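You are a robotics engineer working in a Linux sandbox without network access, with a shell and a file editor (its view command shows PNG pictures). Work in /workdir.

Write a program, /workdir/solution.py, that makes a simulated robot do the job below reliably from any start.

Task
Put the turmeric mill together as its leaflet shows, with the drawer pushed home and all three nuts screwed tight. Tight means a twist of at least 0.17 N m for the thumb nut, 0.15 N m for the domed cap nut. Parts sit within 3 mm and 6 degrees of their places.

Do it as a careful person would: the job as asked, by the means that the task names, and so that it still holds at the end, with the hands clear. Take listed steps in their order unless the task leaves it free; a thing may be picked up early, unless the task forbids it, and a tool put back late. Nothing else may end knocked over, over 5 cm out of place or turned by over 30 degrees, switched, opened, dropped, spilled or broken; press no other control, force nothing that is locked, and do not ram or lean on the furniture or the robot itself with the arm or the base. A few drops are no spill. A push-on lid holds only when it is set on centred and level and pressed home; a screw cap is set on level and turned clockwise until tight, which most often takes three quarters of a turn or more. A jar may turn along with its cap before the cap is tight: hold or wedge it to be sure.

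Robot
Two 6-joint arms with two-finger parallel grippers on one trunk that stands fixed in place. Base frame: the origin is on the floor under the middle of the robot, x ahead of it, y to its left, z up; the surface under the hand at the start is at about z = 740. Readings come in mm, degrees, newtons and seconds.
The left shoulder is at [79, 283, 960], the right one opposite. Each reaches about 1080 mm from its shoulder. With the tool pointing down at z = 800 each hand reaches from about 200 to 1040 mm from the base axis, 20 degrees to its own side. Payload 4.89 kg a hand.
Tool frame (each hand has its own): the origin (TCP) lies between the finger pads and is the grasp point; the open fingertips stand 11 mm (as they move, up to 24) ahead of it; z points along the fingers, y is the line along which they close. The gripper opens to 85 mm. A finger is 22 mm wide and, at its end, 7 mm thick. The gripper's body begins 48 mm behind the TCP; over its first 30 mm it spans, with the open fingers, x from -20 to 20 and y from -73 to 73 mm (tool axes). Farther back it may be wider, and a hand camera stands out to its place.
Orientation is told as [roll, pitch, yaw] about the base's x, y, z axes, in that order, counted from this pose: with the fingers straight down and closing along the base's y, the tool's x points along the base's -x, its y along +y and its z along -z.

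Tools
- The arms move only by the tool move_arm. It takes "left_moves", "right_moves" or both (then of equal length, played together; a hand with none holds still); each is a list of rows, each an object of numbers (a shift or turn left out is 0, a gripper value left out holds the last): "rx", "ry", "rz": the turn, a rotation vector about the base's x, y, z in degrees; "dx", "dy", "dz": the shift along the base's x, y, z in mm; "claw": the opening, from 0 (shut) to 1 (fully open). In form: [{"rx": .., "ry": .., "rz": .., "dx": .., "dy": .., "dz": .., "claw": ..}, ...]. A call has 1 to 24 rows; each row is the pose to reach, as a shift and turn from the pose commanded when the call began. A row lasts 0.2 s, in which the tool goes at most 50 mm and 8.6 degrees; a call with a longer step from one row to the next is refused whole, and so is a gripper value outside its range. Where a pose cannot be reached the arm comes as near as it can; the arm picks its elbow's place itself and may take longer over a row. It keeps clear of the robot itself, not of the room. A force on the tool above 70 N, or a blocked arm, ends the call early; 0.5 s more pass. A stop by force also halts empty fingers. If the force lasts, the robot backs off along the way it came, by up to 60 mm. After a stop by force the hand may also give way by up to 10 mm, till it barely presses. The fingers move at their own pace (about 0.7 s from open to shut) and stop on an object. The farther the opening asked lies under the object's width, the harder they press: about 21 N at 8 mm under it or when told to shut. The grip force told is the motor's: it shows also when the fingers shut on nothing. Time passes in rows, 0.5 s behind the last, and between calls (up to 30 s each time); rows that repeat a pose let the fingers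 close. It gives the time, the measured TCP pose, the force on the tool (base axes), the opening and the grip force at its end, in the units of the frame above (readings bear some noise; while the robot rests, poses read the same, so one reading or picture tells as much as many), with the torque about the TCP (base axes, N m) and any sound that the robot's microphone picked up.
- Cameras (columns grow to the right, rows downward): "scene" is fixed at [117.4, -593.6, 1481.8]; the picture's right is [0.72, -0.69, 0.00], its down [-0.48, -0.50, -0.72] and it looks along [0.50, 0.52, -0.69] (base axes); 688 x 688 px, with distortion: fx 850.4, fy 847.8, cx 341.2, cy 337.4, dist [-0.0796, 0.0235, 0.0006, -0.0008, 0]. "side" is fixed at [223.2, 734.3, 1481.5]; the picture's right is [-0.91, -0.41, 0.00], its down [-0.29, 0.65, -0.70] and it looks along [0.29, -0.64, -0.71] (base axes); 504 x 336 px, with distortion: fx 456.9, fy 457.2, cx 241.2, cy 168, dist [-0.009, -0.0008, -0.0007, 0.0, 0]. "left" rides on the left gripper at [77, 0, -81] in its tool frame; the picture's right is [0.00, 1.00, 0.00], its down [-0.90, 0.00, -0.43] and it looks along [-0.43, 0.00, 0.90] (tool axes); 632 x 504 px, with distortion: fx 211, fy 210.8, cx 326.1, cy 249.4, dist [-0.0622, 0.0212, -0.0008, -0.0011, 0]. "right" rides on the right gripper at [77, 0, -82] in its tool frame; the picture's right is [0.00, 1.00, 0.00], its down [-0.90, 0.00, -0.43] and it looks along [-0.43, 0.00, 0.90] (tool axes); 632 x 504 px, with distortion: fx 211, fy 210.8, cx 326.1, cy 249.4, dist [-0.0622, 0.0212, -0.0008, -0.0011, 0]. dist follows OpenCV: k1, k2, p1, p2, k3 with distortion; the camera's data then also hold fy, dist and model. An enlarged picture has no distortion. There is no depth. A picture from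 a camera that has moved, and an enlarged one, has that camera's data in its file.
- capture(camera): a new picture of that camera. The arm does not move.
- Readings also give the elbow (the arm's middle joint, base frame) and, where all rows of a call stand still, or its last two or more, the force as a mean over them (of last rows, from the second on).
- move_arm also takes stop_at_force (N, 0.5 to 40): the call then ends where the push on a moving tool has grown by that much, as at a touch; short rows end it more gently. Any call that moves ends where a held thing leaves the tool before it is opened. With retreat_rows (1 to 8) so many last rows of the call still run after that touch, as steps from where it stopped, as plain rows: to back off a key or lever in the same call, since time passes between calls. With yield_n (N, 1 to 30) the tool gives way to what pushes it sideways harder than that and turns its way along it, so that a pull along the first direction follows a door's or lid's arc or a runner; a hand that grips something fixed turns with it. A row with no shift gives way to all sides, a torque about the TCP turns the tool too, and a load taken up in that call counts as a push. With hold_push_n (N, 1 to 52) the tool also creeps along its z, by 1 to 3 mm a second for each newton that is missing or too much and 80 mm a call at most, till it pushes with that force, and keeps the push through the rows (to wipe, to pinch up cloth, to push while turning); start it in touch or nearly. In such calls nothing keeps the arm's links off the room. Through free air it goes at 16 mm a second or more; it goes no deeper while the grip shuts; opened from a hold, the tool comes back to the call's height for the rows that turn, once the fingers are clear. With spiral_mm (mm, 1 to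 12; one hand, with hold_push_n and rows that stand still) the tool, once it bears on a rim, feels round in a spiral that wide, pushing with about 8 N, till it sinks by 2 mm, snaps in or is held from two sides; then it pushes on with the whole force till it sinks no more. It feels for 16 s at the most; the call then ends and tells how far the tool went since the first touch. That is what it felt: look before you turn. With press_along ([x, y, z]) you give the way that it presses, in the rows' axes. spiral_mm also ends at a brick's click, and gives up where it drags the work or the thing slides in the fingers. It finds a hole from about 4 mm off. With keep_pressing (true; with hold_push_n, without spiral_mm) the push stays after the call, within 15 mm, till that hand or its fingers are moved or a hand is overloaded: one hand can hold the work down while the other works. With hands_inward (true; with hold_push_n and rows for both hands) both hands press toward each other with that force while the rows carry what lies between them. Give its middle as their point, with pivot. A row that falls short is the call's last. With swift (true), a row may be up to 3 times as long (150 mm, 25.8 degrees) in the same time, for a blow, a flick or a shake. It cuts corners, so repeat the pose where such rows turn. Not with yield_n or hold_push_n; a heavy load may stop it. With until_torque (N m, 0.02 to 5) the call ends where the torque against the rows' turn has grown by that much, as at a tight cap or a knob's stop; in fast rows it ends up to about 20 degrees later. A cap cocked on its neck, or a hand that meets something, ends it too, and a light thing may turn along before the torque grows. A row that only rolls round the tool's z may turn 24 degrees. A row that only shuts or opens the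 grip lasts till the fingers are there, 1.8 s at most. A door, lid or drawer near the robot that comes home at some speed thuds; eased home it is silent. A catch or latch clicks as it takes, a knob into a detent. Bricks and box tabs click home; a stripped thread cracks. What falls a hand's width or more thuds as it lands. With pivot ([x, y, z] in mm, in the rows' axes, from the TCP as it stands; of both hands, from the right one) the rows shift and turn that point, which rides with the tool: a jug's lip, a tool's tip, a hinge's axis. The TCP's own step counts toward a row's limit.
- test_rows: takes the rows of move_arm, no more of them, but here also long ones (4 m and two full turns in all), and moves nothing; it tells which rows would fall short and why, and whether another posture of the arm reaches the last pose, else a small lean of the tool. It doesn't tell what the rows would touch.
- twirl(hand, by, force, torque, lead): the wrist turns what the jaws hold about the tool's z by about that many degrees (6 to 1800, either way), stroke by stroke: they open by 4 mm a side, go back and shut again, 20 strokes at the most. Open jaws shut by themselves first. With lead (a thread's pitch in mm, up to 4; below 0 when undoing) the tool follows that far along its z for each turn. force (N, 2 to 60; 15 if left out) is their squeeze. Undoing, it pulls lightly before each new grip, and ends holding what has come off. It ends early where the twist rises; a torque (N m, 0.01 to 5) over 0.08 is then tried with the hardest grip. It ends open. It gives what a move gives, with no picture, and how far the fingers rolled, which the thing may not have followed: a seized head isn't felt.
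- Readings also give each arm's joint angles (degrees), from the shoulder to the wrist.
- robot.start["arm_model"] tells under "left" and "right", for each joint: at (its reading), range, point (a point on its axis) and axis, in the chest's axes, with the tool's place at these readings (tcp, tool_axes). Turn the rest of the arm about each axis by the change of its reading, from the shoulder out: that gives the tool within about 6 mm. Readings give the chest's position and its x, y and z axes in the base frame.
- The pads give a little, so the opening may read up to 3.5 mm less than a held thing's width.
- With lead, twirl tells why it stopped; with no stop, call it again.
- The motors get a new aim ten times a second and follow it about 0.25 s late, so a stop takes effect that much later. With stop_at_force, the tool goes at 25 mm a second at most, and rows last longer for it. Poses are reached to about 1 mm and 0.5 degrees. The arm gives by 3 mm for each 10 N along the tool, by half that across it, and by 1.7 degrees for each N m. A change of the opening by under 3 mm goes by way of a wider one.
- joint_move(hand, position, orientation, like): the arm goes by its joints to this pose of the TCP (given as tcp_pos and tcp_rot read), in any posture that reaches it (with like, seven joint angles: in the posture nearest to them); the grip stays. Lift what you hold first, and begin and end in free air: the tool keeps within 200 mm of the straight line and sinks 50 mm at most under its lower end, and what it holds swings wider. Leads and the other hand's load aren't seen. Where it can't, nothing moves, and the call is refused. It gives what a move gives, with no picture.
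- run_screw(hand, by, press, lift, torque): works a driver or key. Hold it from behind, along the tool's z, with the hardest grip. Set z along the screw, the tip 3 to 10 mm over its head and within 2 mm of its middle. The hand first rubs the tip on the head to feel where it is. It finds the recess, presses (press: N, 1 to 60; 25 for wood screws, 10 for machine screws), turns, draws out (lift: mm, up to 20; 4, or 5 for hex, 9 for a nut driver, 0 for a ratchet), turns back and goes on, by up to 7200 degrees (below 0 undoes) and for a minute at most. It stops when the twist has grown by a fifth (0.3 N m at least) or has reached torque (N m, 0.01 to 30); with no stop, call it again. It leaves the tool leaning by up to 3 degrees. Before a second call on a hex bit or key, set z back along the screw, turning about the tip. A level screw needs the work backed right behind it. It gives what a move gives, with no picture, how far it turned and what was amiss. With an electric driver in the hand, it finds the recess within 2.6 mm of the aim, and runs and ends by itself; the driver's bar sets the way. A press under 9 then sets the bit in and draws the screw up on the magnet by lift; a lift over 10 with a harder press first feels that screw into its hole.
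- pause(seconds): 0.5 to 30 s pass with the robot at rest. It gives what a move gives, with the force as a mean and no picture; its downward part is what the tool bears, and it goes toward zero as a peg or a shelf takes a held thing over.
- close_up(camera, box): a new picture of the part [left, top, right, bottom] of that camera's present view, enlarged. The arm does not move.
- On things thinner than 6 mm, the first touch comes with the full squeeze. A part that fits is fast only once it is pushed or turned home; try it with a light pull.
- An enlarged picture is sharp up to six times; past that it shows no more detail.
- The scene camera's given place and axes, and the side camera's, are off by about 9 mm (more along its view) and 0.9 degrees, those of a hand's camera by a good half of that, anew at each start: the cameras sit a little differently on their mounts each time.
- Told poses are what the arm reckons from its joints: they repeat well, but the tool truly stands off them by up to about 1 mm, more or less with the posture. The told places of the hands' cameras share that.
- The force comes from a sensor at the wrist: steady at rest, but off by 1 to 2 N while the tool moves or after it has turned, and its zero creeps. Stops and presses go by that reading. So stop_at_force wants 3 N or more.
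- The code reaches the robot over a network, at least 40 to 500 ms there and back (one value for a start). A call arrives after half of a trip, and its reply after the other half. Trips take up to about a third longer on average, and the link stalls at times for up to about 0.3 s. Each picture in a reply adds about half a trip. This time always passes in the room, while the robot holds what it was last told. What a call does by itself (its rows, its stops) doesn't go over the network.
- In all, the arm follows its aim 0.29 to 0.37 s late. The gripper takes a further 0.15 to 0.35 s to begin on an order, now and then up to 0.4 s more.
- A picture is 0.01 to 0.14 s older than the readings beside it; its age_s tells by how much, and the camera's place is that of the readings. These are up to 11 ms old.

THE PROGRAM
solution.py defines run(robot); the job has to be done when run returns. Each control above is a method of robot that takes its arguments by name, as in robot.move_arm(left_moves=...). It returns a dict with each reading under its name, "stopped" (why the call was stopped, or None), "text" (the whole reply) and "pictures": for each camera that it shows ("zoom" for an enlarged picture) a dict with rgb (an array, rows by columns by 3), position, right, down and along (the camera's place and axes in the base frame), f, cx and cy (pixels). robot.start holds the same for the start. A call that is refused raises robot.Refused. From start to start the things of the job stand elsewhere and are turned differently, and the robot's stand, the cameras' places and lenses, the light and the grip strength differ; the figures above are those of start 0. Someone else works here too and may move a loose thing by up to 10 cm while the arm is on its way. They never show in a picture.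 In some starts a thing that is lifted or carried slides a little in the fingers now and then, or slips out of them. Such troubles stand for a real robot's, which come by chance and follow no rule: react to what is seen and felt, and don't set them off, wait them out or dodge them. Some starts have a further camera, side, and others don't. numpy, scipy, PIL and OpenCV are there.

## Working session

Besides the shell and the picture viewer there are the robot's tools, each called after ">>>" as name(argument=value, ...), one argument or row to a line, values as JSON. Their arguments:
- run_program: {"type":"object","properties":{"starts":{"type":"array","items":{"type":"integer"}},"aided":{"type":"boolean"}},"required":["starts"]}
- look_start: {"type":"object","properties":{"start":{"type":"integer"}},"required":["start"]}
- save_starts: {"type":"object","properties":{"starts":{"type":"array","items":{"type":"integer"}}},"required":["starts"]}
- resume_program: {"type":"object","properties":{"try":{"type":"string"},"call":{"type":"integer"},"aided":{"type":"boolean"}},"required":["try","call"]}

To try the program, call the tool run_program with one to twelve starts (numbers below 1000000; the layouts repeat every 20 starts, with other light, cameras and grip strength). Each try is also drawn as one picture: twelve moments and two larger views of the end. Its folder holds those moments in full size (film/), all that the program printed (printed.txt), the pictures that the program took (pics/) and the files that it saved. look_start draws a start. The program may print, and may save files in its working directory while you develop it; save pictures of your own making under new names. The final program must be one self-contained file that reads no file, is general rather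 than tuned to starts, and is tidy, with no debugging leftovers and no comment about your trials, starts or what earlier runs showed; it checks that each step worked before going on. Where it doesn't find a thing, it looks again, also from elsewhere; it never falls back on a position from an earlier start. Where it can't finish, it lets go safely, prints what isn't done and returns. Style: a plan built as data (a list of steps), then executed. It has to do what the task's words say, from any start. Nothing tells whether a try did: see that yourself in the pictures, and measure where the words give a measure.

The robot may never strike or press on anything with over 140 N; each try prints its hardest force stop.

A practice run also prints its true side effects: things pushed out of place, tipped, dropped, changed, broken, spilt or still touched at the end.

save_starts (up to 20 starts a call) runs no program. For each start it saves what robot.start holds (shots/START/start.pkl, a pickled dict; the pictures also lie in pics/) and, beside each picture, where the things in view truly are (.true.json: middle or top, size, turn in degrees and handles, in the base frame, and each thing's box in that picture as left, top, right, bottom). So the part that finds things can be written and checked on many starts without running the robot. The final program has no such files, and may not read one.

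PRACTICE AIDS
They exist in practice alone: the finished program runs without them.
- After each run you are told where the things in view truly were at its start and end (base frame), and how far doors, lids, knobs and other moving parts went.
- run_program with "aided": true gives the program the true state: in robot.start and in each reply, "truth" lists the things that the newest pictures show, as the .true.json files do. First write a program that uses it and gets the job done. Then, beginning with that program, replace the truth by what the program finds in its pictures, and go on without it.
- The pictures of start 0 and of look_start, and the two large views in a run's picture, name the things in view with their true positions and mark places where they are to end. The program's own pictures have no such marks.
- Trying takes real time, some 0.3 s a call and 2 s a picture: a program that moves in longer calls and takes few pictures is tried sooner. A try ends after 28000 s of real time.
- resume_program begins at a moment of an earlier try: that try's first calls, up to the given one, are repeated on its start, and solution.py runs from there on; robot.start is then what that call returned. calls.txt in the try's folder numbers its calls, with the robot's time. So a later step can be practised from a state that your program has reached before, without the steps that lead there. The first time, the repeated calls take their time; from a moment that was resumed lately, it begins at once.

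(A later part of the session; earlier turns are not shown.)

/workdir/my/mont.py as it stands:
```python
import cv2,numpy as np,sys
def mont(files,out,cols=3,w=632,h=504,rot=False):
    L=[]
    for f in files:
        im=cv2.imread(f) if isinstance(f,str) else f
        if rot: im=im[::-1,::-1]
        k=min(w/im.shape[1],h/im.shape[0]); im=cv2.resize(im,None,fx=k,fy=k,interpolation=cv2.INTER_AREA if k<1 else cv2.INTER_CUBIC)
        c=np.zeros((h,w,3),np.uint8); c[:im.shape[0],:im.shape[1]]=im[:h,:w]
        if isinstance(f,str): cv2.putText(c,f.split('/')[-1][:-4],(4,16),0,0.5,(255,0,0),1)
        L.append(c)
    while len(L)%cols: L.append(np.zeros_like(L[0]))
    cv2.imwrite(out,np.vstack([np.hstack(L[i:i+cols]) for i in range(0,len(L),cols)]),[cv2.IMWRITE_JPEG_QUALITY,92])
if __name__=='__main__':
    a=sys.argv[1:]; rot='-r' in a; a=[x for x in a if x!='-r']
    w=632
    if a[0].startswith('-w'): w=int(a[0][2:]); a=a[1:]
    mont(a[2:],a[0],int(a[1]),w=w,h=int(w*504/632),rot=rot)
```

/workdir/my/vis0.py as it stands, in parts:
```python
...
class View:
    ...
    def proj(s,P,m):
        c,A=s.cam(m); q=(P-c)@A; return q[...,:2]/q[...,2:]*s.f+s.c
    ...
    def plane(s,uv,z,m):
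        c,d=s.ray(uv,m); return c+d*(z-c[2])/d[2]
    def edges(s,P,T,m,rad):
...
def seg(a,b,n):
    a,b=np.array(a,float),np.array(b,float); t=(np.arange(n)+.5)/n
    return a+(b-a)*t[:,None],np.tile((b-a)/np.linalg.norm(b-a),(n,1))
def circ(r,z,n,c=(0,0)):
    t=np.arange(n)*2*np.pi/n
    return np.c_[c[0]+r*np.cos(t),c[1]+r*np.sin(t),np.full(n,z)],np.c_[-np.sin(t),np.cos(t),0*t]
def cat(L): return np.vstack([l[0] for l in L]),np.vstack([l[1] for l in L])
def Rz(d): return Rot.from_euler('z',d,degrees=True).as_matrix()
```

```bash
cd /workdir; cat solution.py; cat my/truth.txt | head -60; ls runs/014_start1 runs/014_start1/pics | head -60
```

```text
import numpy as np, cv2, pickle
from scipy.spatial.transform import Rotation as Rot
R0=np.diag([-1.,1,-1])
def tipz(w): return -32.3+np.sqrt(57.15**2-(w/2-5.5)**2)
def rot(yaw,pitch=0): return Rot.from_euler('xyz',[0,-pitch,yaw],degrees=True)
def d2(a): return np.array([np.cos(np.radians(a)),np.sin(np.radians(a)),0])
class P:
    def __init__(s,robot):
        s.robot=robot; s.r=robot.start; s.truth={}; s.log=[]; s.n=0; s.upd(robot.start); s.cmd={}; s.sync('left'); s.sync('right')
    def upd(s,r):
        if 'left_tcp_pos' in r: s.r=r
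        for t in r.get('truth',[]): s.truth[t['name']]=t
        return r
    def say(s,h,tag):
        r=s.r; extra=[l for l in r['text'].split('\n') if not l.startswith(('left_','right_','clock','chest','left j','right j'))]
        print(s.n,tag,h[0],r['clock'],r[h+'_tcp_pos'],r[h+'_tcp_rot'],'F',r[h+'_contact_force'],'T',r[h+'_ft_torque'],'w',r[h+'_width'],r[h+'_gripper_force'],'STOP' if r['stopped'] else '',[e.split('; the commanded')[0] for e in extra] or '')
    def call(s,h,tag,name,**kw):
        s.n+=1; r=s.upd(getattr(s.robot,name)(**kw)); s.say(h,tag); return r
    def pos(s,h): return np.array(s.r[h+'_tcp_pos'])
    def yaw(s,h):
        az=s.r[h+'_joint angles'][0]*(1 if h=='right' else -1); y=s.r[h+'_tcp_rot'][2]
        return az+(y-az+180)%360-180
    def sync(s,h): s.cmd[h]=[s.pos(h),Rot.from_euler('xyz',s.r[h+'_tcp_rot'],degrees=True)]
    def go(s,h,p,yaw=None,pitch=None,claw=None,step=45,tag='go',turn=7.5,**kw):
        p0,r0=s.cmd[h]; e=r0.as_euler('xyz',degrees=True); y0=s.yaw(h); y0+=(e[2]-y0+180)%360-180; t0=-e[1]
        if yaw is None: yaw=y0
        if pitch is None: pitch=t0 if abs(t0)>3 else 0
        d=np.array(p)-p0
        n=int(max(1,np.ceil(np.linalg.norm(d)/step),np.ceil(np.hypot(yaw-y0,pitch-t0)/turn)))
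        if n>24:
            r=s.go(h,p0+d/2,(y0+yaw)/2,(t0+pitch)/2,claw,step,tag,turn,**kw)
            return r if r['stopped'] else s.go(h,p,yaw,pitch,claw,step,tag,turn,**kw)
        rows=[]
        for i in range(1,n+1):
            f=i/n; rv=(rot(y0+(yaw-y0)*f,t0+(pitch-t0)*f)*r0.inv()).as_rotvec(degrees=True)
            rows.append(dict(zip(['dx','dy','dz','rx','ry','rz'],map(float,np.r_[d*f,rv]))))
            if claw is not None: rows[-1]['claw']=claw
        r=s.call(h,tag,'move_arm',**{h+'_moves':rows},**kw)
        if r['stopped'] or 'hold_push_n' in kw: s.sync(h)
        else:
            s.cmd[h]=[np.array(p,float),rot(yaw,pitch)]
            if not kw: s.cmd[h][0]=s.cmd[h][0]+0.25*(s.pos(h)-p)
        return r
    def fine(s,h,p,yaw,pitch=0,claw=None):
        s.go(h,p,yaw,pitch,claw)
    def rel(s,h,d,step=45,tag='rel',**kw): return s.go(h,s.cmd[h][0]+d,step=step,tag=tag,**kw)
    def twirl(s,h,**kw): r=s.call(h,'twirl'+str(kw),'twirl',hand=h,**kw); s.sync(h); return r
    def claw(s,h,c): return s.call(h,'claw','move_arm',**{h+'_moves':[{'claw':float(c)}]})
    def up(s,h,z): p=s.pos(h); return s.rel(h,[0,0,z-p[2]],tag='up')
    def pic(s,h,name,box=(176,130,476,370)):
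        s.n+=1; r=s.upd(s.robot.close_up(camera=h,box=list(box))); z=r['pictures']['zoom']
        s.log.append((h+'_'+name,z,s.r[h+'_tcp_pos'],s.r[h+'_tcp_rot'],s.r[h+'_width'])); cv2.imwrite(name+'.png',z['rgb'][:,:,::-1]); pickle.dump(s.log,open('log.pkl','wb'))
    def tr(s,*names):
        for n in names: t=s.truth.get(n,{}); print('     TRUTH',n,t.get('centre'),t.get('yaw'),t.get('tilt'),t.get('foot_top_z'),{k:v for k,v in t.items() if k not in('name','centre','yaw','tilt','foot_top_z','size')})
    def pick(s,h,xy,ztip,w,yaw,op=None,zup=960,pitch=0):
        z=740+ztip+tipz(w)*np.cos(np.radians(pitch))
        s.go(h,[*xy,zup],yaw,pitch,claw=min(1,(op or w+16)/85)); s.fine(h,np.r_[xy,z+25],yaw,pitch); s.fine(h,np.r_[xy,z],yaw,pitch); s.claw(h,0); s.up(h,zup); return z-740
BOX={'right':(np.array([569,-18,740.4]),-96.8),'left':(np.array([568.1,-17.2,739.7]),-96.65)}
def bx(h,x,y,z):
    c,a=BOX[h]; return c+x*d2(a)+y*d2(a+90)+[0,0,z]
def both(s,goals,claw=None):
    n=1; D={}
    for h,(p,yaw) in goals.items():
        p0,r0=s.cmd[h]; D[h]=(np.array(p)-p0,(rot(yaw)*r0.inv()).as_rotvec(degrees=True)); n=max(n,int(np.ceil(np.linalg.norm(D[h][0])/48)),int(np.ceil(np.linalg.norm(D[h][1])/8.4)))
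        s.cmd[h]=[np.array(p,float),rot(yaw)]
    kw={h+'_moves':[dict(zip(['dx','dy','dz','rx','ry','rz'],map(float,np.r_[d,r]*i/n)),**({} if claw is None else {'claw':claw})) for i in range(1,n+1)] for h,(d,r) in D.items()}
    s.call('left','both','move_arm',**kw); s.say('right','both')
def run(robot):
    s=P(robot); things={}
    def pic(h,name,box):
        r=robot.close_up(camera=h,box=[int(b) for b in box]); z=r['pictures']['zoom']
        for t in r['truth']: things[t['name'],tuple(t['centre'][:2])]=t
        s.log.append((h+'_'+name,z,s.r[h+'_tcp_pos'],s.r[h+'_tcp_rot'],s.r[h+'_width'],r['truth'])); return r['truth']
    for i,x in enumerate((477,637,797)):
        both(s,{'left':([x,215,1010],0),'right':([x,-170,1010],0)})
        for h in ('left','right'): pic(h,f's{i}',(168,30,484,282))
    both(s,{'left':([500,380,1010],0),'right':([500,-380,1010],0)})
    for h in ('left','right'): pic(h,'fing',(186,230,466,454))
    box=[t for t in things.values() if t['name']=='mill box'][0]['centre']
    names=('mill drawer','ring burr','burr shaft','mill hopper','hopper lid','grind collar','mill crank','thumb nut','domed cap nut')
    parts=[t for t in things.values() if t['name'] in names]
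    for h,sg in (('left',1),('right',-1)):
        for k,yw in enumerate((-60,40)):
            s.go(h,[box[0],box[1],930],yw*sg,turn=8.4); pic(h,f'box{k}',(176,80,476,320))
        for k,t in enumerate(sorted([t for t in parts if (t['centre'][1]>box[1])==(sg>0)],key=lambda t:t['centre'][0])):
            c=t['centre']; yw=(-40+35*k%100)*sg
            s.go(h,[c[0],c[1],905],yw,turn=8.4); w=120 if t['name'] in('mill hopper','mill drawer','mill crank','burr shaft') else 70
            pic(h,t['name'].replace(' ','-')+str(k),(320-w,245-w*.8,320+w,245+w*.8))
        s.go(h,[500,380*sg,1010],0,turn=8.4)
    s.call('left','shut','move_arm',left_moves=[{'claw':0}],right_moves=[{'claw':0}]); s.say('right','shut')
    pickle.dump(s.log,open('log.pkl','wb'))
== 0 [652.9, 367.8, 1036.8] [535.2, -167.9, 1077.2] [-0.2, -0.2, 960.0] [ 117.4 -593.6 1481.8] 850.4 (688, 688, 3) 211.0 (504, 632, 3)
    burr shaft [729.0, 121.0, 803.0] [30.0, 28.0, 126.0] -95.0 0 [740.0, 866.0]
    compress cloth [773.0, 625.0, 749.0] None None None None
    day turntable [590.0, -425.0, 767.0] [212.0, 212.0, 54.0] -90.0 0 [740.0, 794.0]
    domed cap nut [446.0, 17.0, 750.0] [24.0, 23.0, 21.0] -54.0 0 [740.0, 761.0]
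    grind collar [708.0, 204.0, 746.0] [40.0, 38.0, 13.0] -127.0 0 [740.0, 753.0]
    hopper lid [547.0, 312.0, 753.0] [82.0, 82.0, 26.0] 160.0 0 [740.0, 766.0]
    mill box [568.0, -17.0, 787.0] [150.0, 150.0, 94.0] -97.0 0 [740.0, 834.0]
    mill crank [701.0, -150.0, 758.0] [101.0, 24.0, 37.0] 114.0 0 [740.0, 777.0]
    mill drawer [603.0, 161.0, 761.0] [72.0, 112.0, 43.0] -9.0 0 [740.0, 783.0]
    mill hopper [541.0, -196.0, 766.0] [135.0, 135.0, 52.0] -96.0 0 [740.0, 792.0]
    mill leaflet [874.0, -99.0, 873.0] [420.0, 193.0, 265.0] -92.0 0 [740.0, 1005.0]
    ring burr [437.0, 213.0, 755.0] [48.0, 48.0, 30.0] 56.0 0 [740.0, 770.0]
    thumb nut [357.0, -22.0, 748.0] [24.0, 23.0, 16.0] 46.0 0 [740.0, 756.0]
    thumb nut [415.0, -140.0, 748.0] [24.0, 23.0, 16.0] 44.0 0 [740.0, 756.0]
== 1 [641.0, 85.1, 1013.5] [635.9, -449.5, 1091.6] [-0.0, 0.1, 960.0] [ 239.5 -792.  1438.1] 617.4 (688, 688, 3) 211.0 (504, 632, 3)
    bearing ring [775.0, -615.0, 746.0] [56.0, 56.0, 12.0] -90.0 0 [740.0, 752.0]
    burr shaft [777.0, -25.0, 803.0] [30.0, 28.0, 126.0] -71.0 0 [740.0, 866.0]
    carousel foot [640.0, -740.0, 815.0] [150.0, 150.0, 150.0] -90.0 0 [740.0, 889.0]
    column sleeve [772.0, -692.0, 764.0] [28.0, 27.0, 49.0] -90.0 0 [740.0, 789.0]
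    day turntable [640.0, -525.0, 767.0] [212.0, 212.0, 54.0] -90.0 0 [740.0, 794.0]
    domed cap nut [486.0, -241.0, 750.0] [24.0, 23.0, 21.0] -75.0 0 [740.0, 761.0]
    grind collar [422.0, -142.0, 746.0] [40.0, 38.0, 13.0] -90.0 0 [740.0, 753.0]
    hopper lid [389.0, 64.0, 753.0] [82.0, 82.0, 26.0] -94.0 0 [740.0, 766.0]
    mill box [606.0, -118.0, 787.0] [150.0, 150.0, 94.0] -94.0 0 [740.0, 834.0]
    mill crank [753.0, -232.0, 758.0] [101.0, 24.0, 37.0] -86.0 0 [740.0, 777.0]
    mill drawer [637.0, 83.0, 761.0] [72.0, 112.0, 43.0] -76.0 0 [740.0, 783.0]
    mill hopper [646.0, -312.0, 766.0] [135.0, 135.0, 52.0] -92.0 0 [740.0, 792.0]
    mill leaflet [924.0, -115.0, 873.0] [420.0, 193.0, 265.0] -90.0 0 [740.0, 1005.0]
    ring burr [755.0, 79.0, 755.0] [48.0, 48.0, 30.0] -18.0 0 [740.0, 770.0]
    thumb nut [721.0, -8.0, 748.0] [24.0, 23.0, 16.0] -147.0 0 [740.0, 756.0]
    thumb nut [722.0, -88.0, 748.0] [24.0, 23.0, 16.0] -50.0 0 [740.0, 756.0]
== 2 [543.1, 138.7, 1075.5] [574.1, -407.8, 1098.4] [-0.1, 0.1, 960.2] [ 855.8  381.1 1582.7] 644.8 (688, 688, 3) 211.0 (504, 632, 3)
    burr shaft [730.0, 87.0, 803.0] [30.0, 28.0, 126.0] -88.0 0 [740.0, 866.0]
    day turntable [690.0, -475.0, 767.0] [212.0, 212.0, 54.0] -90.0 0 [740.0, 794.0]
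    domed cap nut [510.0, -116.0, 750.0] [24.0, 23.0, 21.0] -145.0 0 [740.0, 761.0]
    grind collar [802.0, 108.0, 746.0] [40.0, 38.0, 13.0] -23.0 0 [740.0, 753.0]
    hopper lid [552.0, 232.0, 753.0] [82.0, 82.0, 26.0] -168.0 0 [740.0, 766.0]
    mill box [649.0, -73.0, 787.0] [150.0, 150.0, 94.0] -92.0 0 [740.0, 834.0]
    mill crank [830.0, -215.0, 758.0] [101.0, 24.0, 37.0] -113.0 0 [740.0, 777.0]
    mill drawer [523.0, 79.0, 761.0] [72.0, 112.0, 43.0] -103.0 0 [740.0, 783.0]
    mill hopper [708.0, -275.0, 766.0] [135.0, 135.0, 52.0] -93.0 0 [740.0, 792.0]
    ring burr [790.0, -34.0, 755.0] [48.0, 48.0, 30.0] 120.0 0 [740.0, 770.0]
    thumb nut [495.0, -290.0, 748.0] [24.0, 23.0, 16.0] -5.0 0 [740.0, 756.0]
    thumb nut [561.0, -223.0, 748.0] [24.0, 23.0, 16.0] -71.0 0 [740.0, 756.0]
== 3 [545.7, 127.6, 1042.2] [521.2, -377.9, 1086.7] [0.1, -0.0, 960.0] [ 462.5  603.  1445.5] 624.6 (688, 688, 3) 211.0 (504, 632, 3)
    burr shaft [807.0, -51.0, 803.0] [30.0, 28.0, 126.0] -121.0 0 [740.0, 866.0]
    day turntable [690.0, -525.0, 767.0] [212.0, 212.0, 54.0] -90.0 0 [740.0, 794.0]
    domed cap nut [519.0, -71.0, 750.0] [24.0, 23.0, 21.0] 166.0 0 [740.0, 761.0]
    grind collar [578.0, 79.0, 746.0] [40.0, 38.0, 13.0] -53.0 0 [740.0, 753.0]
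    hopper lid [674.0, 198.0, 753.0] [82.0, 82.0, 26.0] -154.0 0 [740.0, 766.0]
    mill box [668.0, -109.0, 787.0] [150.0, 150.0, 94.0] -103.0 0 [740.0, 834.0]
    mill crank [818.0, -227.0, 758.0] [101.0, 24.0, 37.0] -76.0 0 [740.0, 777.0]
    mill drawer [702.0, 63.0, 761.0] [72.0, 112.0, 43.0] 167.0 0 [740.0, 783.0]
    mill hopper [702.0, -303.0, 766.0] [135.0, 135.0, 52.0] -90.0 0 [740.0, 792.0]
    ring burr [491.0, -2.0, 755.0] [48.0, 48.0, 30.0] -20.0 0 [740.0, 770.0]
    thumb nut [498.0, -175.0, 748.0] [24.0, 23.0, 16.0] 51.0 0 [740.0, 756.0]
    thumb nut [550.0, -337.0, 748.0] [24.0, 23.0, 16.0] -21.0 0 [740.0, 756.0]
== 4 [644.7, 242.9, 1074.9] [666.7, -284.7, 1069.0] [0.1, -0.1, 960.0] [ 938.9  592.4 1467.9] 659.5 (688, 688, 3) 211.0 (504, 632, 3)
    bearing ring [825.0, -515.0, 746.0] [56.0, 56.0, 12.0] -90.0 0 [740.0, 752.0]
runs/014_start1:
calls.txt
film
film.png
log.pkl
pics
printed.txt
solution.py

runs/014_start1/pics:
000_left.json
000_left.png
000_right.json
000_right.png
000_scene.json
000_scene.png
000_side.json
000_side.png
002_zoom.json
002_zoom.png
003_zoom.json
003_zoom.png
005_zoom.json
005_zoom.png
006_zoom.json
006_zoom.png
009_zoom.json
009_zoom.png
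010_zoom.json
010_zoom.png
012_zoom.json
012_zoom.png
013_zoom.json
013_zoom.png
016_zoom.json
016_zoom.png
018_zoom.json
018_zoom.png
021_zoom.json
021_zoom.png
023_zoom.json
023_zoom.png
025_zoom.json
025_zoom.png
028_zoom.json
028_zoom.png
030_zoom.json
030_zoom.png
032_zoom.json
032_zoom.png
036_zoom.json
036_zoom.png
039_zoom.json
039_zoom.png
041_zoom.json
041_zoom.png
044_zoom.json
044_zoom.png
046_zoom.json
046_zoom.png
```

View /workdir/my/layouts.png

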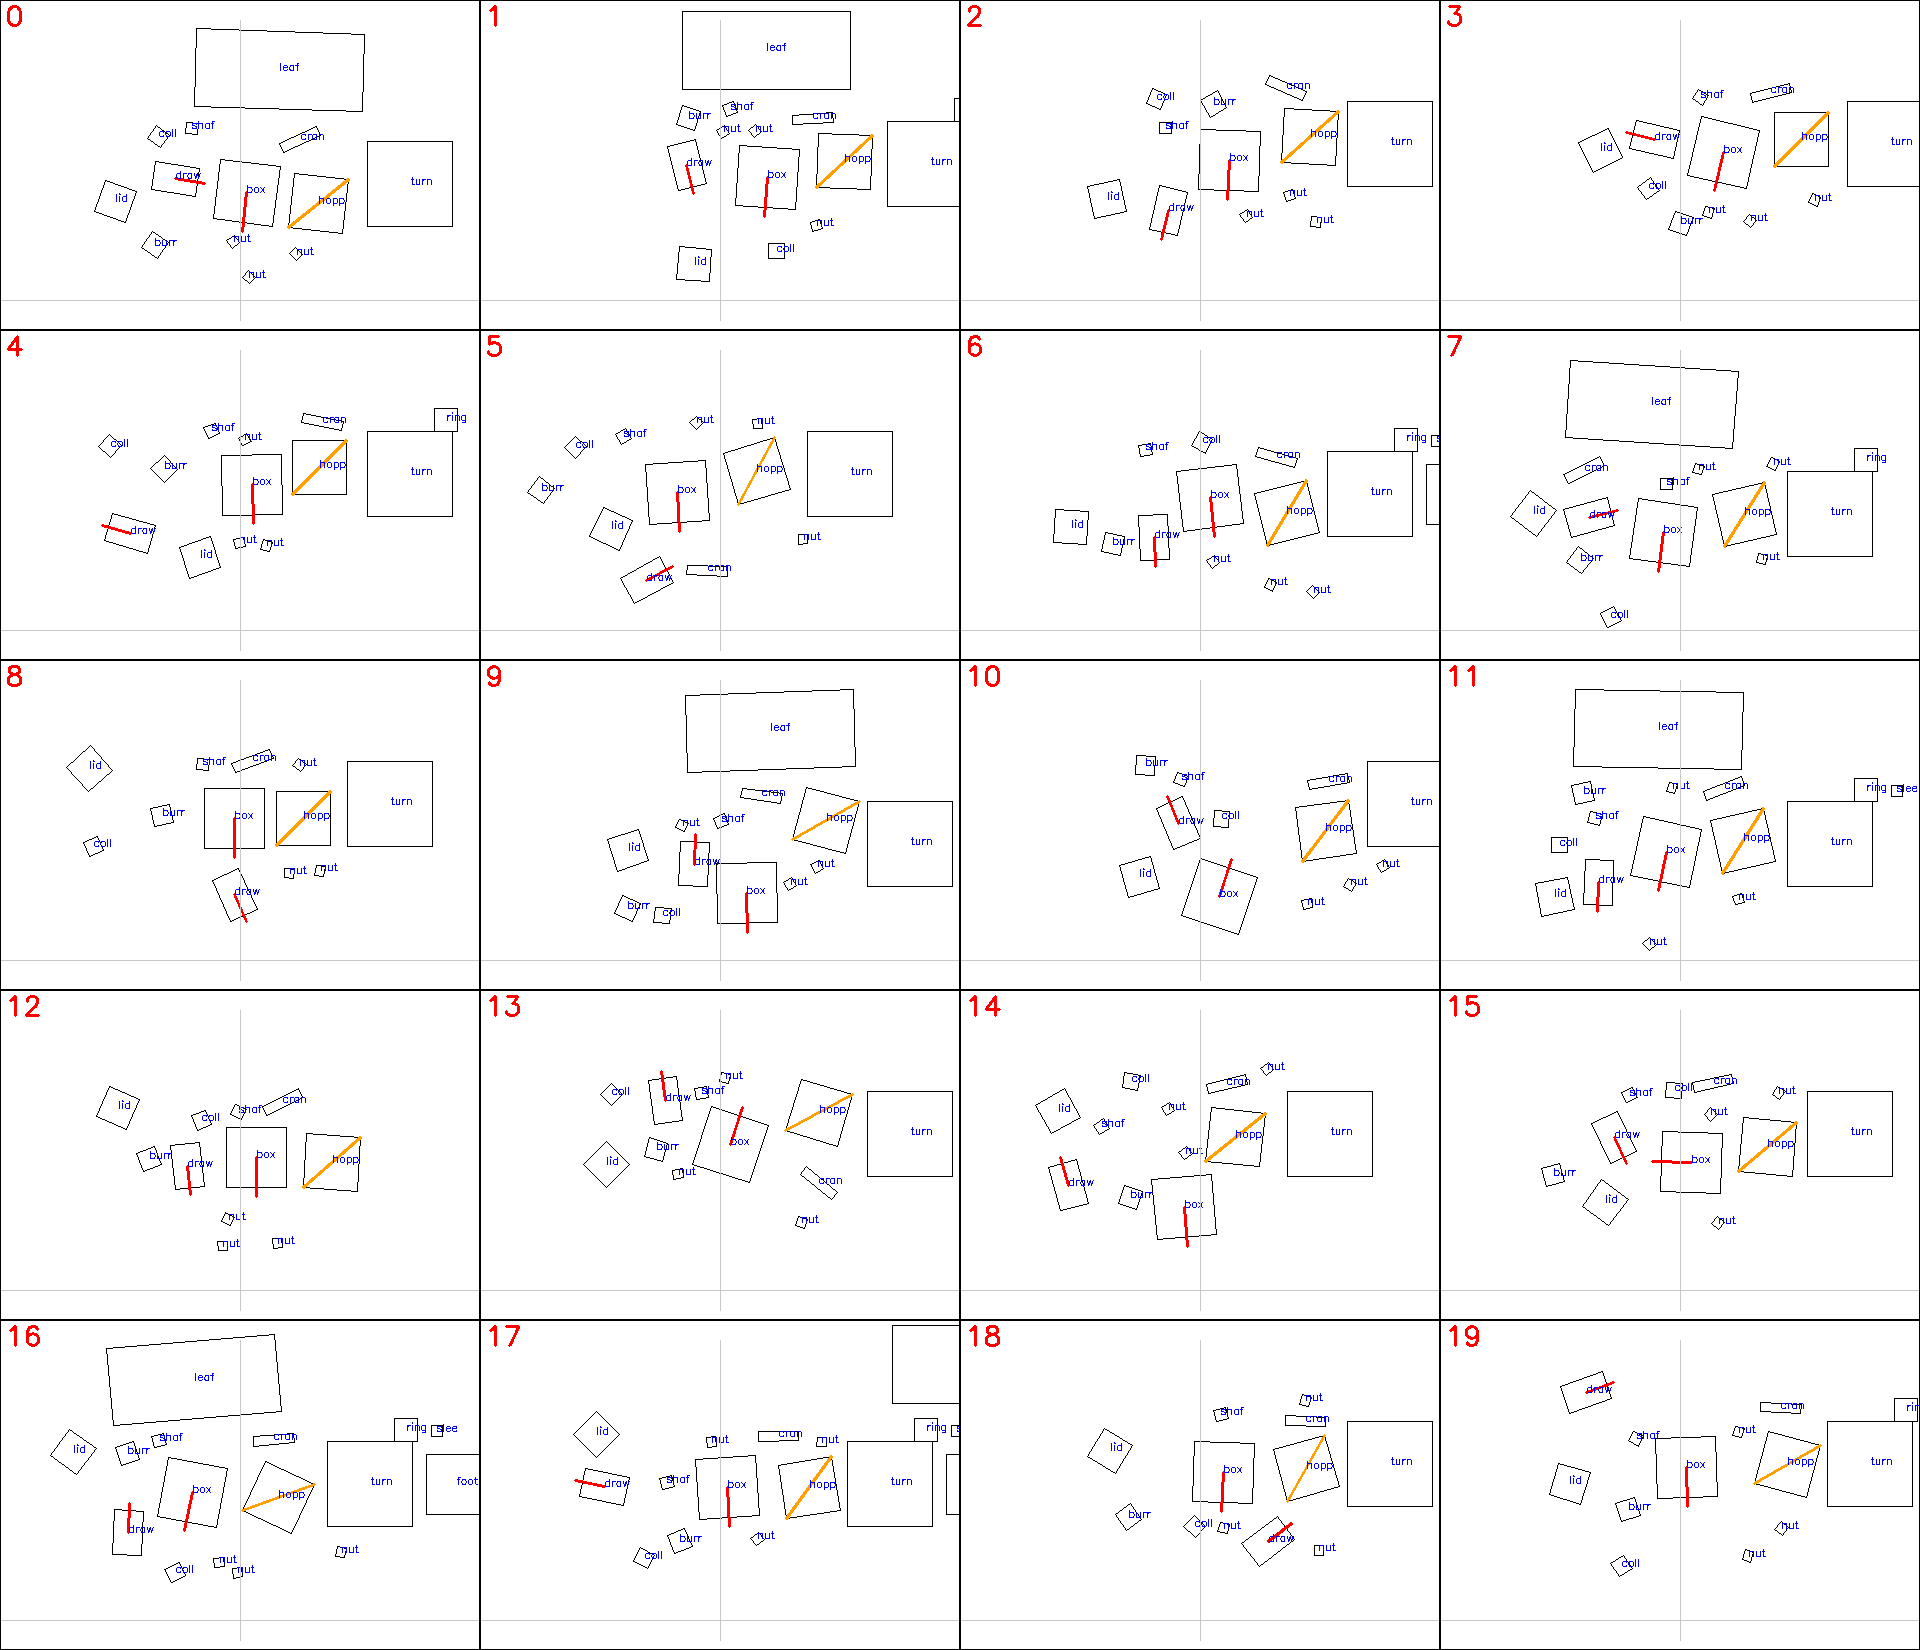

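View /workdir/start0/pics/000_scene.png

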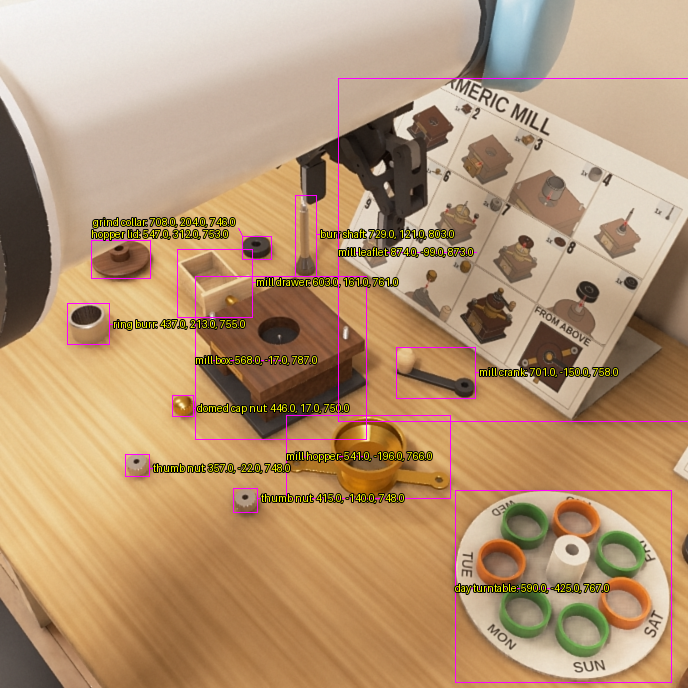

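```bash
cd /workdir/my; cat > show.py <<'E'
import pickle,sys,cv2,numpy as np
from mont import mont
def load(s): return pickle.load(open(f'/workdir/runs/014_start{s}/log.pkl','rb'))
if __name__=='__main__':
    ims=[]
    for s in (1,5):
        L={e[0]:e for e in load(s)}
        for h in ('left','right'):
            for k in range(3): ims.append(L[f'{h}_s{k}'][1]['rgb'][:,:,::-1])
    mont(ims,'a.jpg',3,rot=True)
    ims=[]
    for s in (10,17):
        ims+=[e[1]['rgb'][:,:,::-1] for e in load(s) if not e[0].split('_')[1] in('s0','s1','s2')]
    mont(ims,'b.jpg',6,w=330,h=263,rot=True)
E
python3 show.py
```

```text
(no output)
```

View /workdir/my/a.jpg

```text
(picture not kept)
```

View /workdir/my/b.jpg

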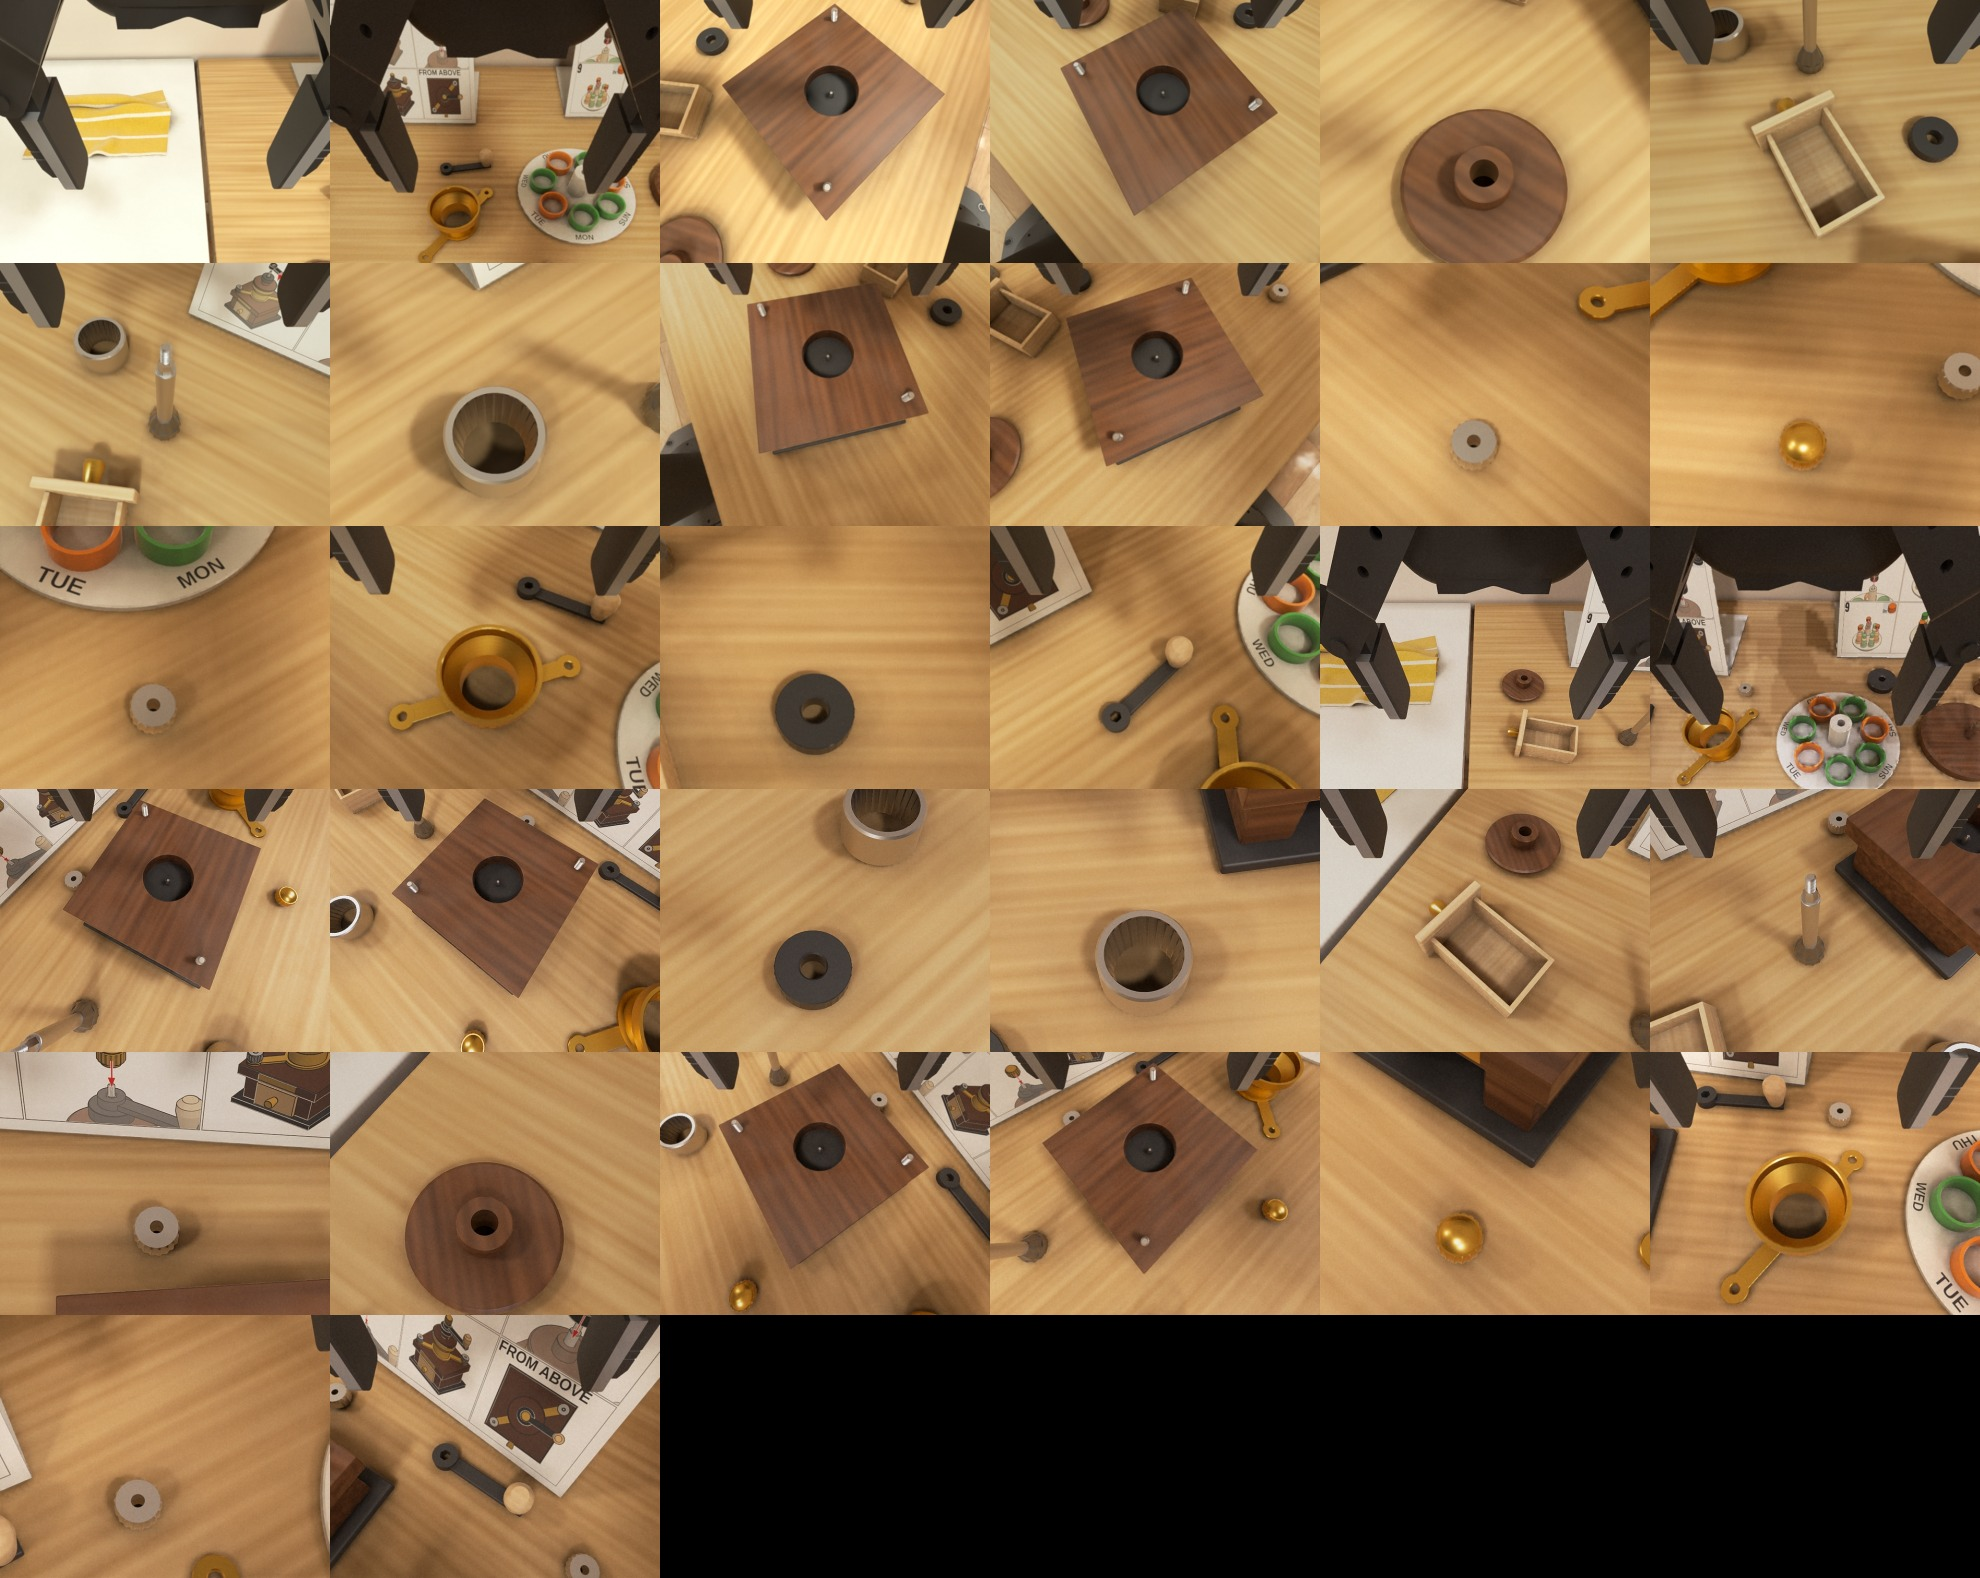

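```bash
mkdir -p /workdir/my/src; cd /workdir/my; cat > src/10_head.py <<'E'
"""Puts the turmeric mill together with two arms, guided by the hands' cameras and wrist sensors.

Lengths are in mm, angles in degrees, and heights are counted from the table top.
"""
from dataclasses import dataclass, field
from functools import cached_property

import cv2
import numpy as np
from scipy.optimize import least_squares
from scipy.spatial import cKDTree
from scipy.spatial.transform import Rotation

TABLE = 740.0
UP = np.array([0.0, 0.0, 1.0])


class Trouble(Exception):
    """A step did not work, and may be tried again."""


class Dropped(Trouble):
    """A part has left the fingers."""


# ---------------------------------------------------------------- geometry

def heading(angle):
    return np.array([np.cos(np.radians(angle)), np.sin(np.radians(angle)), 0.0])


def bearing(vector):
    return float(np.degrees(np.arctan2(vector[1], vector[0])))


def wrap(angle, period=360.0):
    return (angle + period / 2) % period - period / 2


def spin(angle):
    return np.column_stack([heading(angle), heading(angle + 90), UP])


def gap(a, b):
    """Distance as seen from above."""
    return float(np.hypot(a[0] - b[0], a[1] - b[1]))


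def at_height(point, z):
    return np.array([point[0], point[1], z], float)


def line(a, b, step=3.0):
    """Samples of a straight edge, each a point and a direction."""
    a, b = np.array(a, float), np.array(b, float)
    length = np.linalg.norm(b - a)
    count = max(2, round(length / step))
    share = (np.arange(count) + 0.5) / count
    return np.hstack([a + np.outer(share, b - a), np.tile((b - a) / length, (count, 1))])


def arc(radius, z, x=0.0, y=0.0, start=0.0, end=360.0, step=3.0):
    """Samples of a level round edge, each a point and a direction."""
    count = max(round((end - start) / 22.5), round(radius * np.radians(end - start) / step))
    angles = start + (end - start) * (np.arange(count) + 0.5) / count
    return np.array([[*(heading(a) * radius + [x, y, z]), *heading(a + 90)] for a in angles])


def frame(x0, x1, y0, y1, z, step=3.0):
    corners = [(x0, y0, z), (x1, y0, z), (x1, y1, z), (x0, y1, z)]
    return np.vstack([line(corners[i - 1], corners[i], step) for i in range(4)])


def slab(x0, x1, y0, y1, z, step=5.0):
    """Points that cover a level rectangle."""
    xs, ys = (np.linspace(a, b, int(np.ceil((b - a) / step)) + 1) for a, b in ((x0, x1), (y0, y1)))
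    return np.array([(x, y, z) for x in xs for y in ys], float)


def disc(radius, z, x=0.0, y=0.0, inner=0.0, step=5.0):
    """Points that cover a level disc or ring."""
    radii = np.linspace(inner, radius, int(np.ceil((radius - inner) / step)) + 1)
    return np.vstack([arc(r, z, x, y, step=step)[:, :3] for r in radii])


def moved(samples, turn, shift):
    """Points, or edge samples, taken into another frame."""
    parts = [samples[:, :3] @ turn.T + shift]
    return np.hstack(parts + [samples[:, 3:] @ turn.T] if samples.shape[1] > 3 else parts)


E
cat > build.py <<'E'
import glob,sys
s=''.join(open(f).read() for f in sorted(glob.glob('/workdir/my/src/*.py')))
open('/workdir/my/sol.py','w').write(s)
if len(sys.argv)>1:
    tail=open('/workdir/my/debug_tail.py').read() if sys.argv[1]=='debug' else ''
    if len(sys.argv)>2: tail+=open(sys.argv[2]).read()
    open('/workdir/solution.py','w').write(s+tail)
print(s.count('\n'),'lines')
E
cat > cal3.py <<'E'
# calibrate all 014 datasets with truth as a starting point
from vis0 import *
from show import load
np.set_printoptions(suppress=True,linewidth=200,precision=2)
def box(x):
    h=71.82; c=[(-h,-h,0),(h,-h,0),(h,h,0),(-h,h,0)]
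    P,T=cat([seg(c[i],c[(i+1)%4],30) for i in range(4)]+[circ(24.56,0,40)])
    R=Rz(x[9]); return P@R.T+x[6:9],T@R.T
def fing():
    w,zt,xb,xf=42.65,11.35,9.77,11; L=[]
    for s in (1,-1):
        L+=[seg((-5,s*w,zt),(5,s*w,zt),12),seg((-xf,s*w,zt-25),(-xf,s*w,zt-7),12),seg((xb,s*(w+1),zt-2),(xb,s*(w+5.5),zt-2),8)]
    return cat(L)
out={}
for s in (1,5,8,10,13,15,17,18):
    L={e[0]:e for e in load(s)}
    for h in ('left','right'):
        t=[t for t in L[h+'_box0'][5] if t['name']=='mill box'][0]
        V=[View(L[h+'_box0']),View(L[h+'_box1'])]; F=View(L[h+'_fing']); F.R=np.eye(3); F.p=np.zeros(3)
        x=np.r_[np.zeros(6),t['centre'][:2],818,t['yaw']]
        for rad,uf in ((30,0),(15,0),(6,0),(3,0),(10,1),(5,1),(3,1)):
            E=[v.edges(*box(x),x,rad) for v in V]; Ef=F.edges(*fing(),x,rad)
            def res(x,each=False):
                r=[(((v.proj(box(x)[0],x)-e[0])*e[1]).sum(1))[e[2]] for v,e in zip(V,E)]
                if uf: r.append((((F.proj(fing()[0],x)-Ef[0])*Ef[1]).sum(1))[Ef[2]])
                if each: return r
                return np.concatenate(r)
            pri=lambda x:np.r_[x[:3]/10,x[3:6]/.7]
            k=max(rad/8,.4)
            f=lambda x:np.r_[(lambda r:np.sign(r)*k*np.sqrt(np.log1p((r/k)**2)))(res(x)),pri(x),(x[8]-818)*(0.5 if uf else 5)]
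            x=least_squares(f,x).x
        print(s,h,x,t['centre'][:2],t['yaw'],[round(float(np.median(np.abs(r))),2) for r in res(x,True)])
        out[s,h]=x
pickle.dump(out,open('cal3.pkl','wb'))
E
python3 cal3.py
```

```text
1 left [  -4.28    1.83    4.28    0.39    0.62    0.21  605.85 -118.14  816.79  -93.87] [606.0, -118.0] -94.0 [0.1, 0.11, 0.08]
1 right [   1.04    3.91   -3.28   -0.37    0.1     0.36  605.67 -117.4   816.81  -93.96] [606.0, -118.0] -94.0 [0.19, 0.25, 0.08]
5 left [ -3.61   2.59  -1.37  -0.41  -0.28  -0.14 642.89 107.05 816.76 -86.38] [643.0, 107.0] -86.0 [0.11, 0.14, 0.06]
5 right [  0.98  -2.39  -4.27   0.07   0.36   0.08 643.74 106.46 817.07 -86.48] [643.0, 107.0] -86.0 [0.24, 0.09, 0.11]
8 left [ -7.78  -0.62   2.83   0.27   0.32   0.03 653.33  13.47 816.46 -89.57] [654.0, 14.0] -90.0 [0.11, 0.11, 0.1]
8 right [  1.65  -5.34  -0.13  -0.01   0.48  -0.15 653.62  14.44 818.06 -89.38] [654.0, 14.0] -90.0 [0.07, 0.19, 0.14]
10 left [ -3.11   4.13   5.39   0.74   0.77   0.02 459.52 -48.17 817.08  72.62] [459.0, -49.0] 72.0 [0.14, 0.19, 0.08]
10 right [  2.32   3.    -1.52  -0.26  -0.19  -0.31 459.22 -48.9  816.89  72.47] [459.0, -49.0] 72.0 [0.13, 0.17, 0.09]
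13 left [ -2.99   4.38   3.16   0.51   0.14  -0.07 663.5  -24.93 817.83  72.47] [663.0, -26.0] 72.0 [0.1, 0.14, 0.12]
13 right [ -2.91   1.06   6.85   0.02   0.38   0.08 662.91 -26.26 817.08  72.44] [663.0, -26.0] 72.0 [0.2, 0.1, 0.11]
15 left [ -6.69  -0.28  12.24   0.22  -0.12  -0.18 618.94 -29.7  817.5  177.84] [619.0, -29.0] 178.0 [0.08, 0.09, 0.1]
15 right [  2.11   0.84   1.59  -0.12   0.12  -0.16 618.37 -29.67 817.14 177.77] [619.0, -29.0] 178.0 [0.2, 0.12, 0.09]
17 left [  4.63   2.16  -5.69   0.01   0.08  -0.09 630.47 -18.72 817.67 -86.37] [631.0, -18.0] -86.0 [0.15, 0.1, 0.06]
17 right [ -2.08  -3.81  -1.68   0.15  -0.1   -0.21 630.07 -17.15 817.29 -86.55] [631.0, -18.0] -86.0 [0.13, 0.24, 0.16]
18 left [ -1.53   3.89  -1.57  -0.17   0.51   0.   667.78 -57.95 817.46 -92.05] [668.0, -58.0] -92.0 [0.1, 0.07, 0.09]
18 right [ -0.08  -9.41   3.54  -0.56   0.09   0.28 668.24 -57.42 817.48 -91.88] [668.0, -58.0] -92.0 [0.13, 0.2, 0.1]
```

```bash
cd /workdir/my; cat > col.py <<'E'
from vis0 import *
from show import load
import matplotlib; matplotlib.use('Agg'); import matplotlib.pyplot as plt
cal=pickle.load(open('cal3.pkl','rb'))
def chroma(rgb):
    g=np.log(cv2.GaussianBlur(rgb.astype(np.float32),(0,0),1.2)+8)
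    return np.dstack([g[...,0]-g[...,1],g[...,1]-g[...,2],g[...,1]])
PR={'thumb nut':circ(7,16,16)[0],'grind collar':circ(13,12.5,16)[0],'ring burr':circ(21,30,24)[0],'hopper lid':circ(30,10,24)[0],'mill hopper':circ(38,52,24)[0],'domed cap nut':circ(7,16,16)[0],
 'burr shaft':np.array([[0,0,z] for z in range(2,16,2)]),'mill box':circ(50,77,24)[0],'mill crank':np.array([[x,0,5] for x in range(-24,10,3)]),'day turntable':circ(100,8,24)[0]}
S={k:[] for k in PR}; S['table']=[]; refs=[]
for s in (1,5,8,10,13,15,17,18):
    for e in load(s):
        if 'fing' in e[0]: continue
        v=View(e); m=cal[s,v.hand]; C=chroma(v.rgb); a,b=C[...,0],C[...,1]
        ok=(b>.25)&(b<.85)&(a>.03)&(a<.8*b); ref=np.median(C[ok],0); refs.append(ref)
        for t in e[5]:
            if t['name'] in PR:
                P=PR[t['name']]@Rz(t['yaw']).T+[*t['centre'][:2],740]; uv=v.proj(P,m)
                if (uv>5).all() and (uv<[627,499]).all():
                    c=np.median(C[uv[:,1].astype(int),uv[:,0].astype(int)],0); S[t['name']].append(np.r_[c[0]-ref[0],c[1]/ref[1],c[2]-ref[2]])
        if e[0].split('_')[1] in('s0','s1','s2'):
            uv=np.random.rand(300,2)*[631,503]
            for u in uv:
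                p=v.plane(u,740,m)
                if 300<p[0]<780 and -300<p[1]<250 and all(np.hypot(*(p[:2]-t['centre'][:2]))>max(t['size'][:2])*.7+70 for t in e[5] if 'size' in t):
                    c=C[int(u[1]),int(u[0])]; S['table'].append(np.r_[c[0]-ref[0],c[1]/ref[1],c[2]-ref[2]])
print(np.percentile(refs,[0,10,50,90,100],axis=0).round(2))
fig,ax=plt.subplots(1,2,figsize=(16,8))
for k in ['table']+list(PR):
    X=np.array(S[k]); ax[0].scatter(X[:,1],X[:,0],s=3 if k=='table' else 12,label=k,c='k' if k=='table' else None); ax[1].scatter(X[:,1],X[:,2],s=3 if k=='table' else 12,c='k' if k=='table' else None)
ax[0].legend(); ax[0].grid(); ax[1].grid(); plt.tight_layout(); plt.savefig('a.png',dpi=90)
E
python3 col.py
```

```text
Traceback (most recent call last):
  File "/workdir/my/col.py", line 3, in <module>
    import matplotlib; matplotlib.use('Agg'); import matplotlib.pyplot as plt
    ^^^^^^^^^^^^^^^^^
ModuleNotFoundError: No module named 'matplotlib'
```

View /workdir/my/a.png

```text
The path /workdir/my/a.png does not exist. Please provide a valid path.
```

```bash
cd /workdir/my; sed -i '/^import matplotlib/d; /^fig,ax/,$d' col.py; cat >> col.py <<'E'
for k in ['table']+list(PR):
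    X=np.array(S[k]); q=[0.2,2,50,98,99.8] if k=='table' else [0,5,50,95,100]
    print(f'{k:15s}',len(X),'da',np.percentile(X[:,0],q).round(2),'b/b0',np.percentile(X[:,1],q).round(2),'dL',np.percentile(X[:,2],q).round(2))
E
python3 col.py
```

```text
[[0.12 0.32 4.78]
 [0.18 0.38 4.91]
 [0.25 0.42 5.07]
 [0.28 0.5  5.27]
 [0.31 0.54 5.45]]
table           1337 da [-0.14 -0.09 -0.01  0.04  0.08] b/b0 [0.67 0.75 0.97 1.09 1.16] dL [-0.3  -0.14  0.04  0.23  0.34]
thumb nut       95 da [-0.23 -0.2  -0.14 -0.07  0.1 ] b/b0 [-0.11  0.15  0.33  0.48  0.87] dL [-1.36 -0.2   0.03  0.28  0.43]
grind collar    38 da [-0.19 -0.18 -0.14 -0.08 -0.02] b/b0 [-0.08  0.    0.23  0.4   0.71] dL [-1.05 -0.98 -0.83 -0.57 -0.46]
ring burr       28 da [-0.19 -0.17 -0.12 -0.06 -0.06] b/b0 [0.05 0.11 0.33 0.47 0.53] dL [-0.72 -0.28 -0.07  0.23  0.3 ]
hopper lid      23 da [-0.04 -0.01  0.15  0.24  0.31] b/b0 [0.42 0.49 0.79 0.94 0.95] dL [-0.77 -0.74 -0.66 -0.17 -0.04]
mill hopper     20 da [0.02 0.03 0.08 0.1  0.11] b/b0 [1.95 1.98 2.15 2.31 2.37] dL [-0.28 -0.27 -0.14 -0.01  0.03]
domed cap nut   33 da [0.07 0.09 0.11 0.15 0.17] b/b0 [2.08 2.11 2.4  2.57 2.7 ] dL [-0.4  -0.38 -0.27 -0.13 -0.06]
burr shaft      54 da [-0.13 -0.09 -0.02  0.07  0.11] b/b0 [0.33 0.43 0.69 0.85 0.99] dL [-1.09 -0.9  -0.66 -0.38 -0.28]
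mill box        39 da [0.1  0.1  0.14 0.21 0.26] b/b0 [0.72 0.75 0.82 0.9  1.01] dL [-0.71 -0.67 -0.56 -0.37 -0.33]
mill crank      42 da [-0.2  -0.19 -0.15 -0.06  0.05] b/b0 [0.13 0.13 0.25 0.49 0.74] dL [-1.33 -0.97 -0.78 -0.58 -0.54]
day turntable   1 da [-0.18 -0.18 -0.18 -0.18 -0.18] b/b0 [0.43 0.43 0.43 0.43 0.43] dL [0.21 0.21 0.21 0.21 0.21]
```

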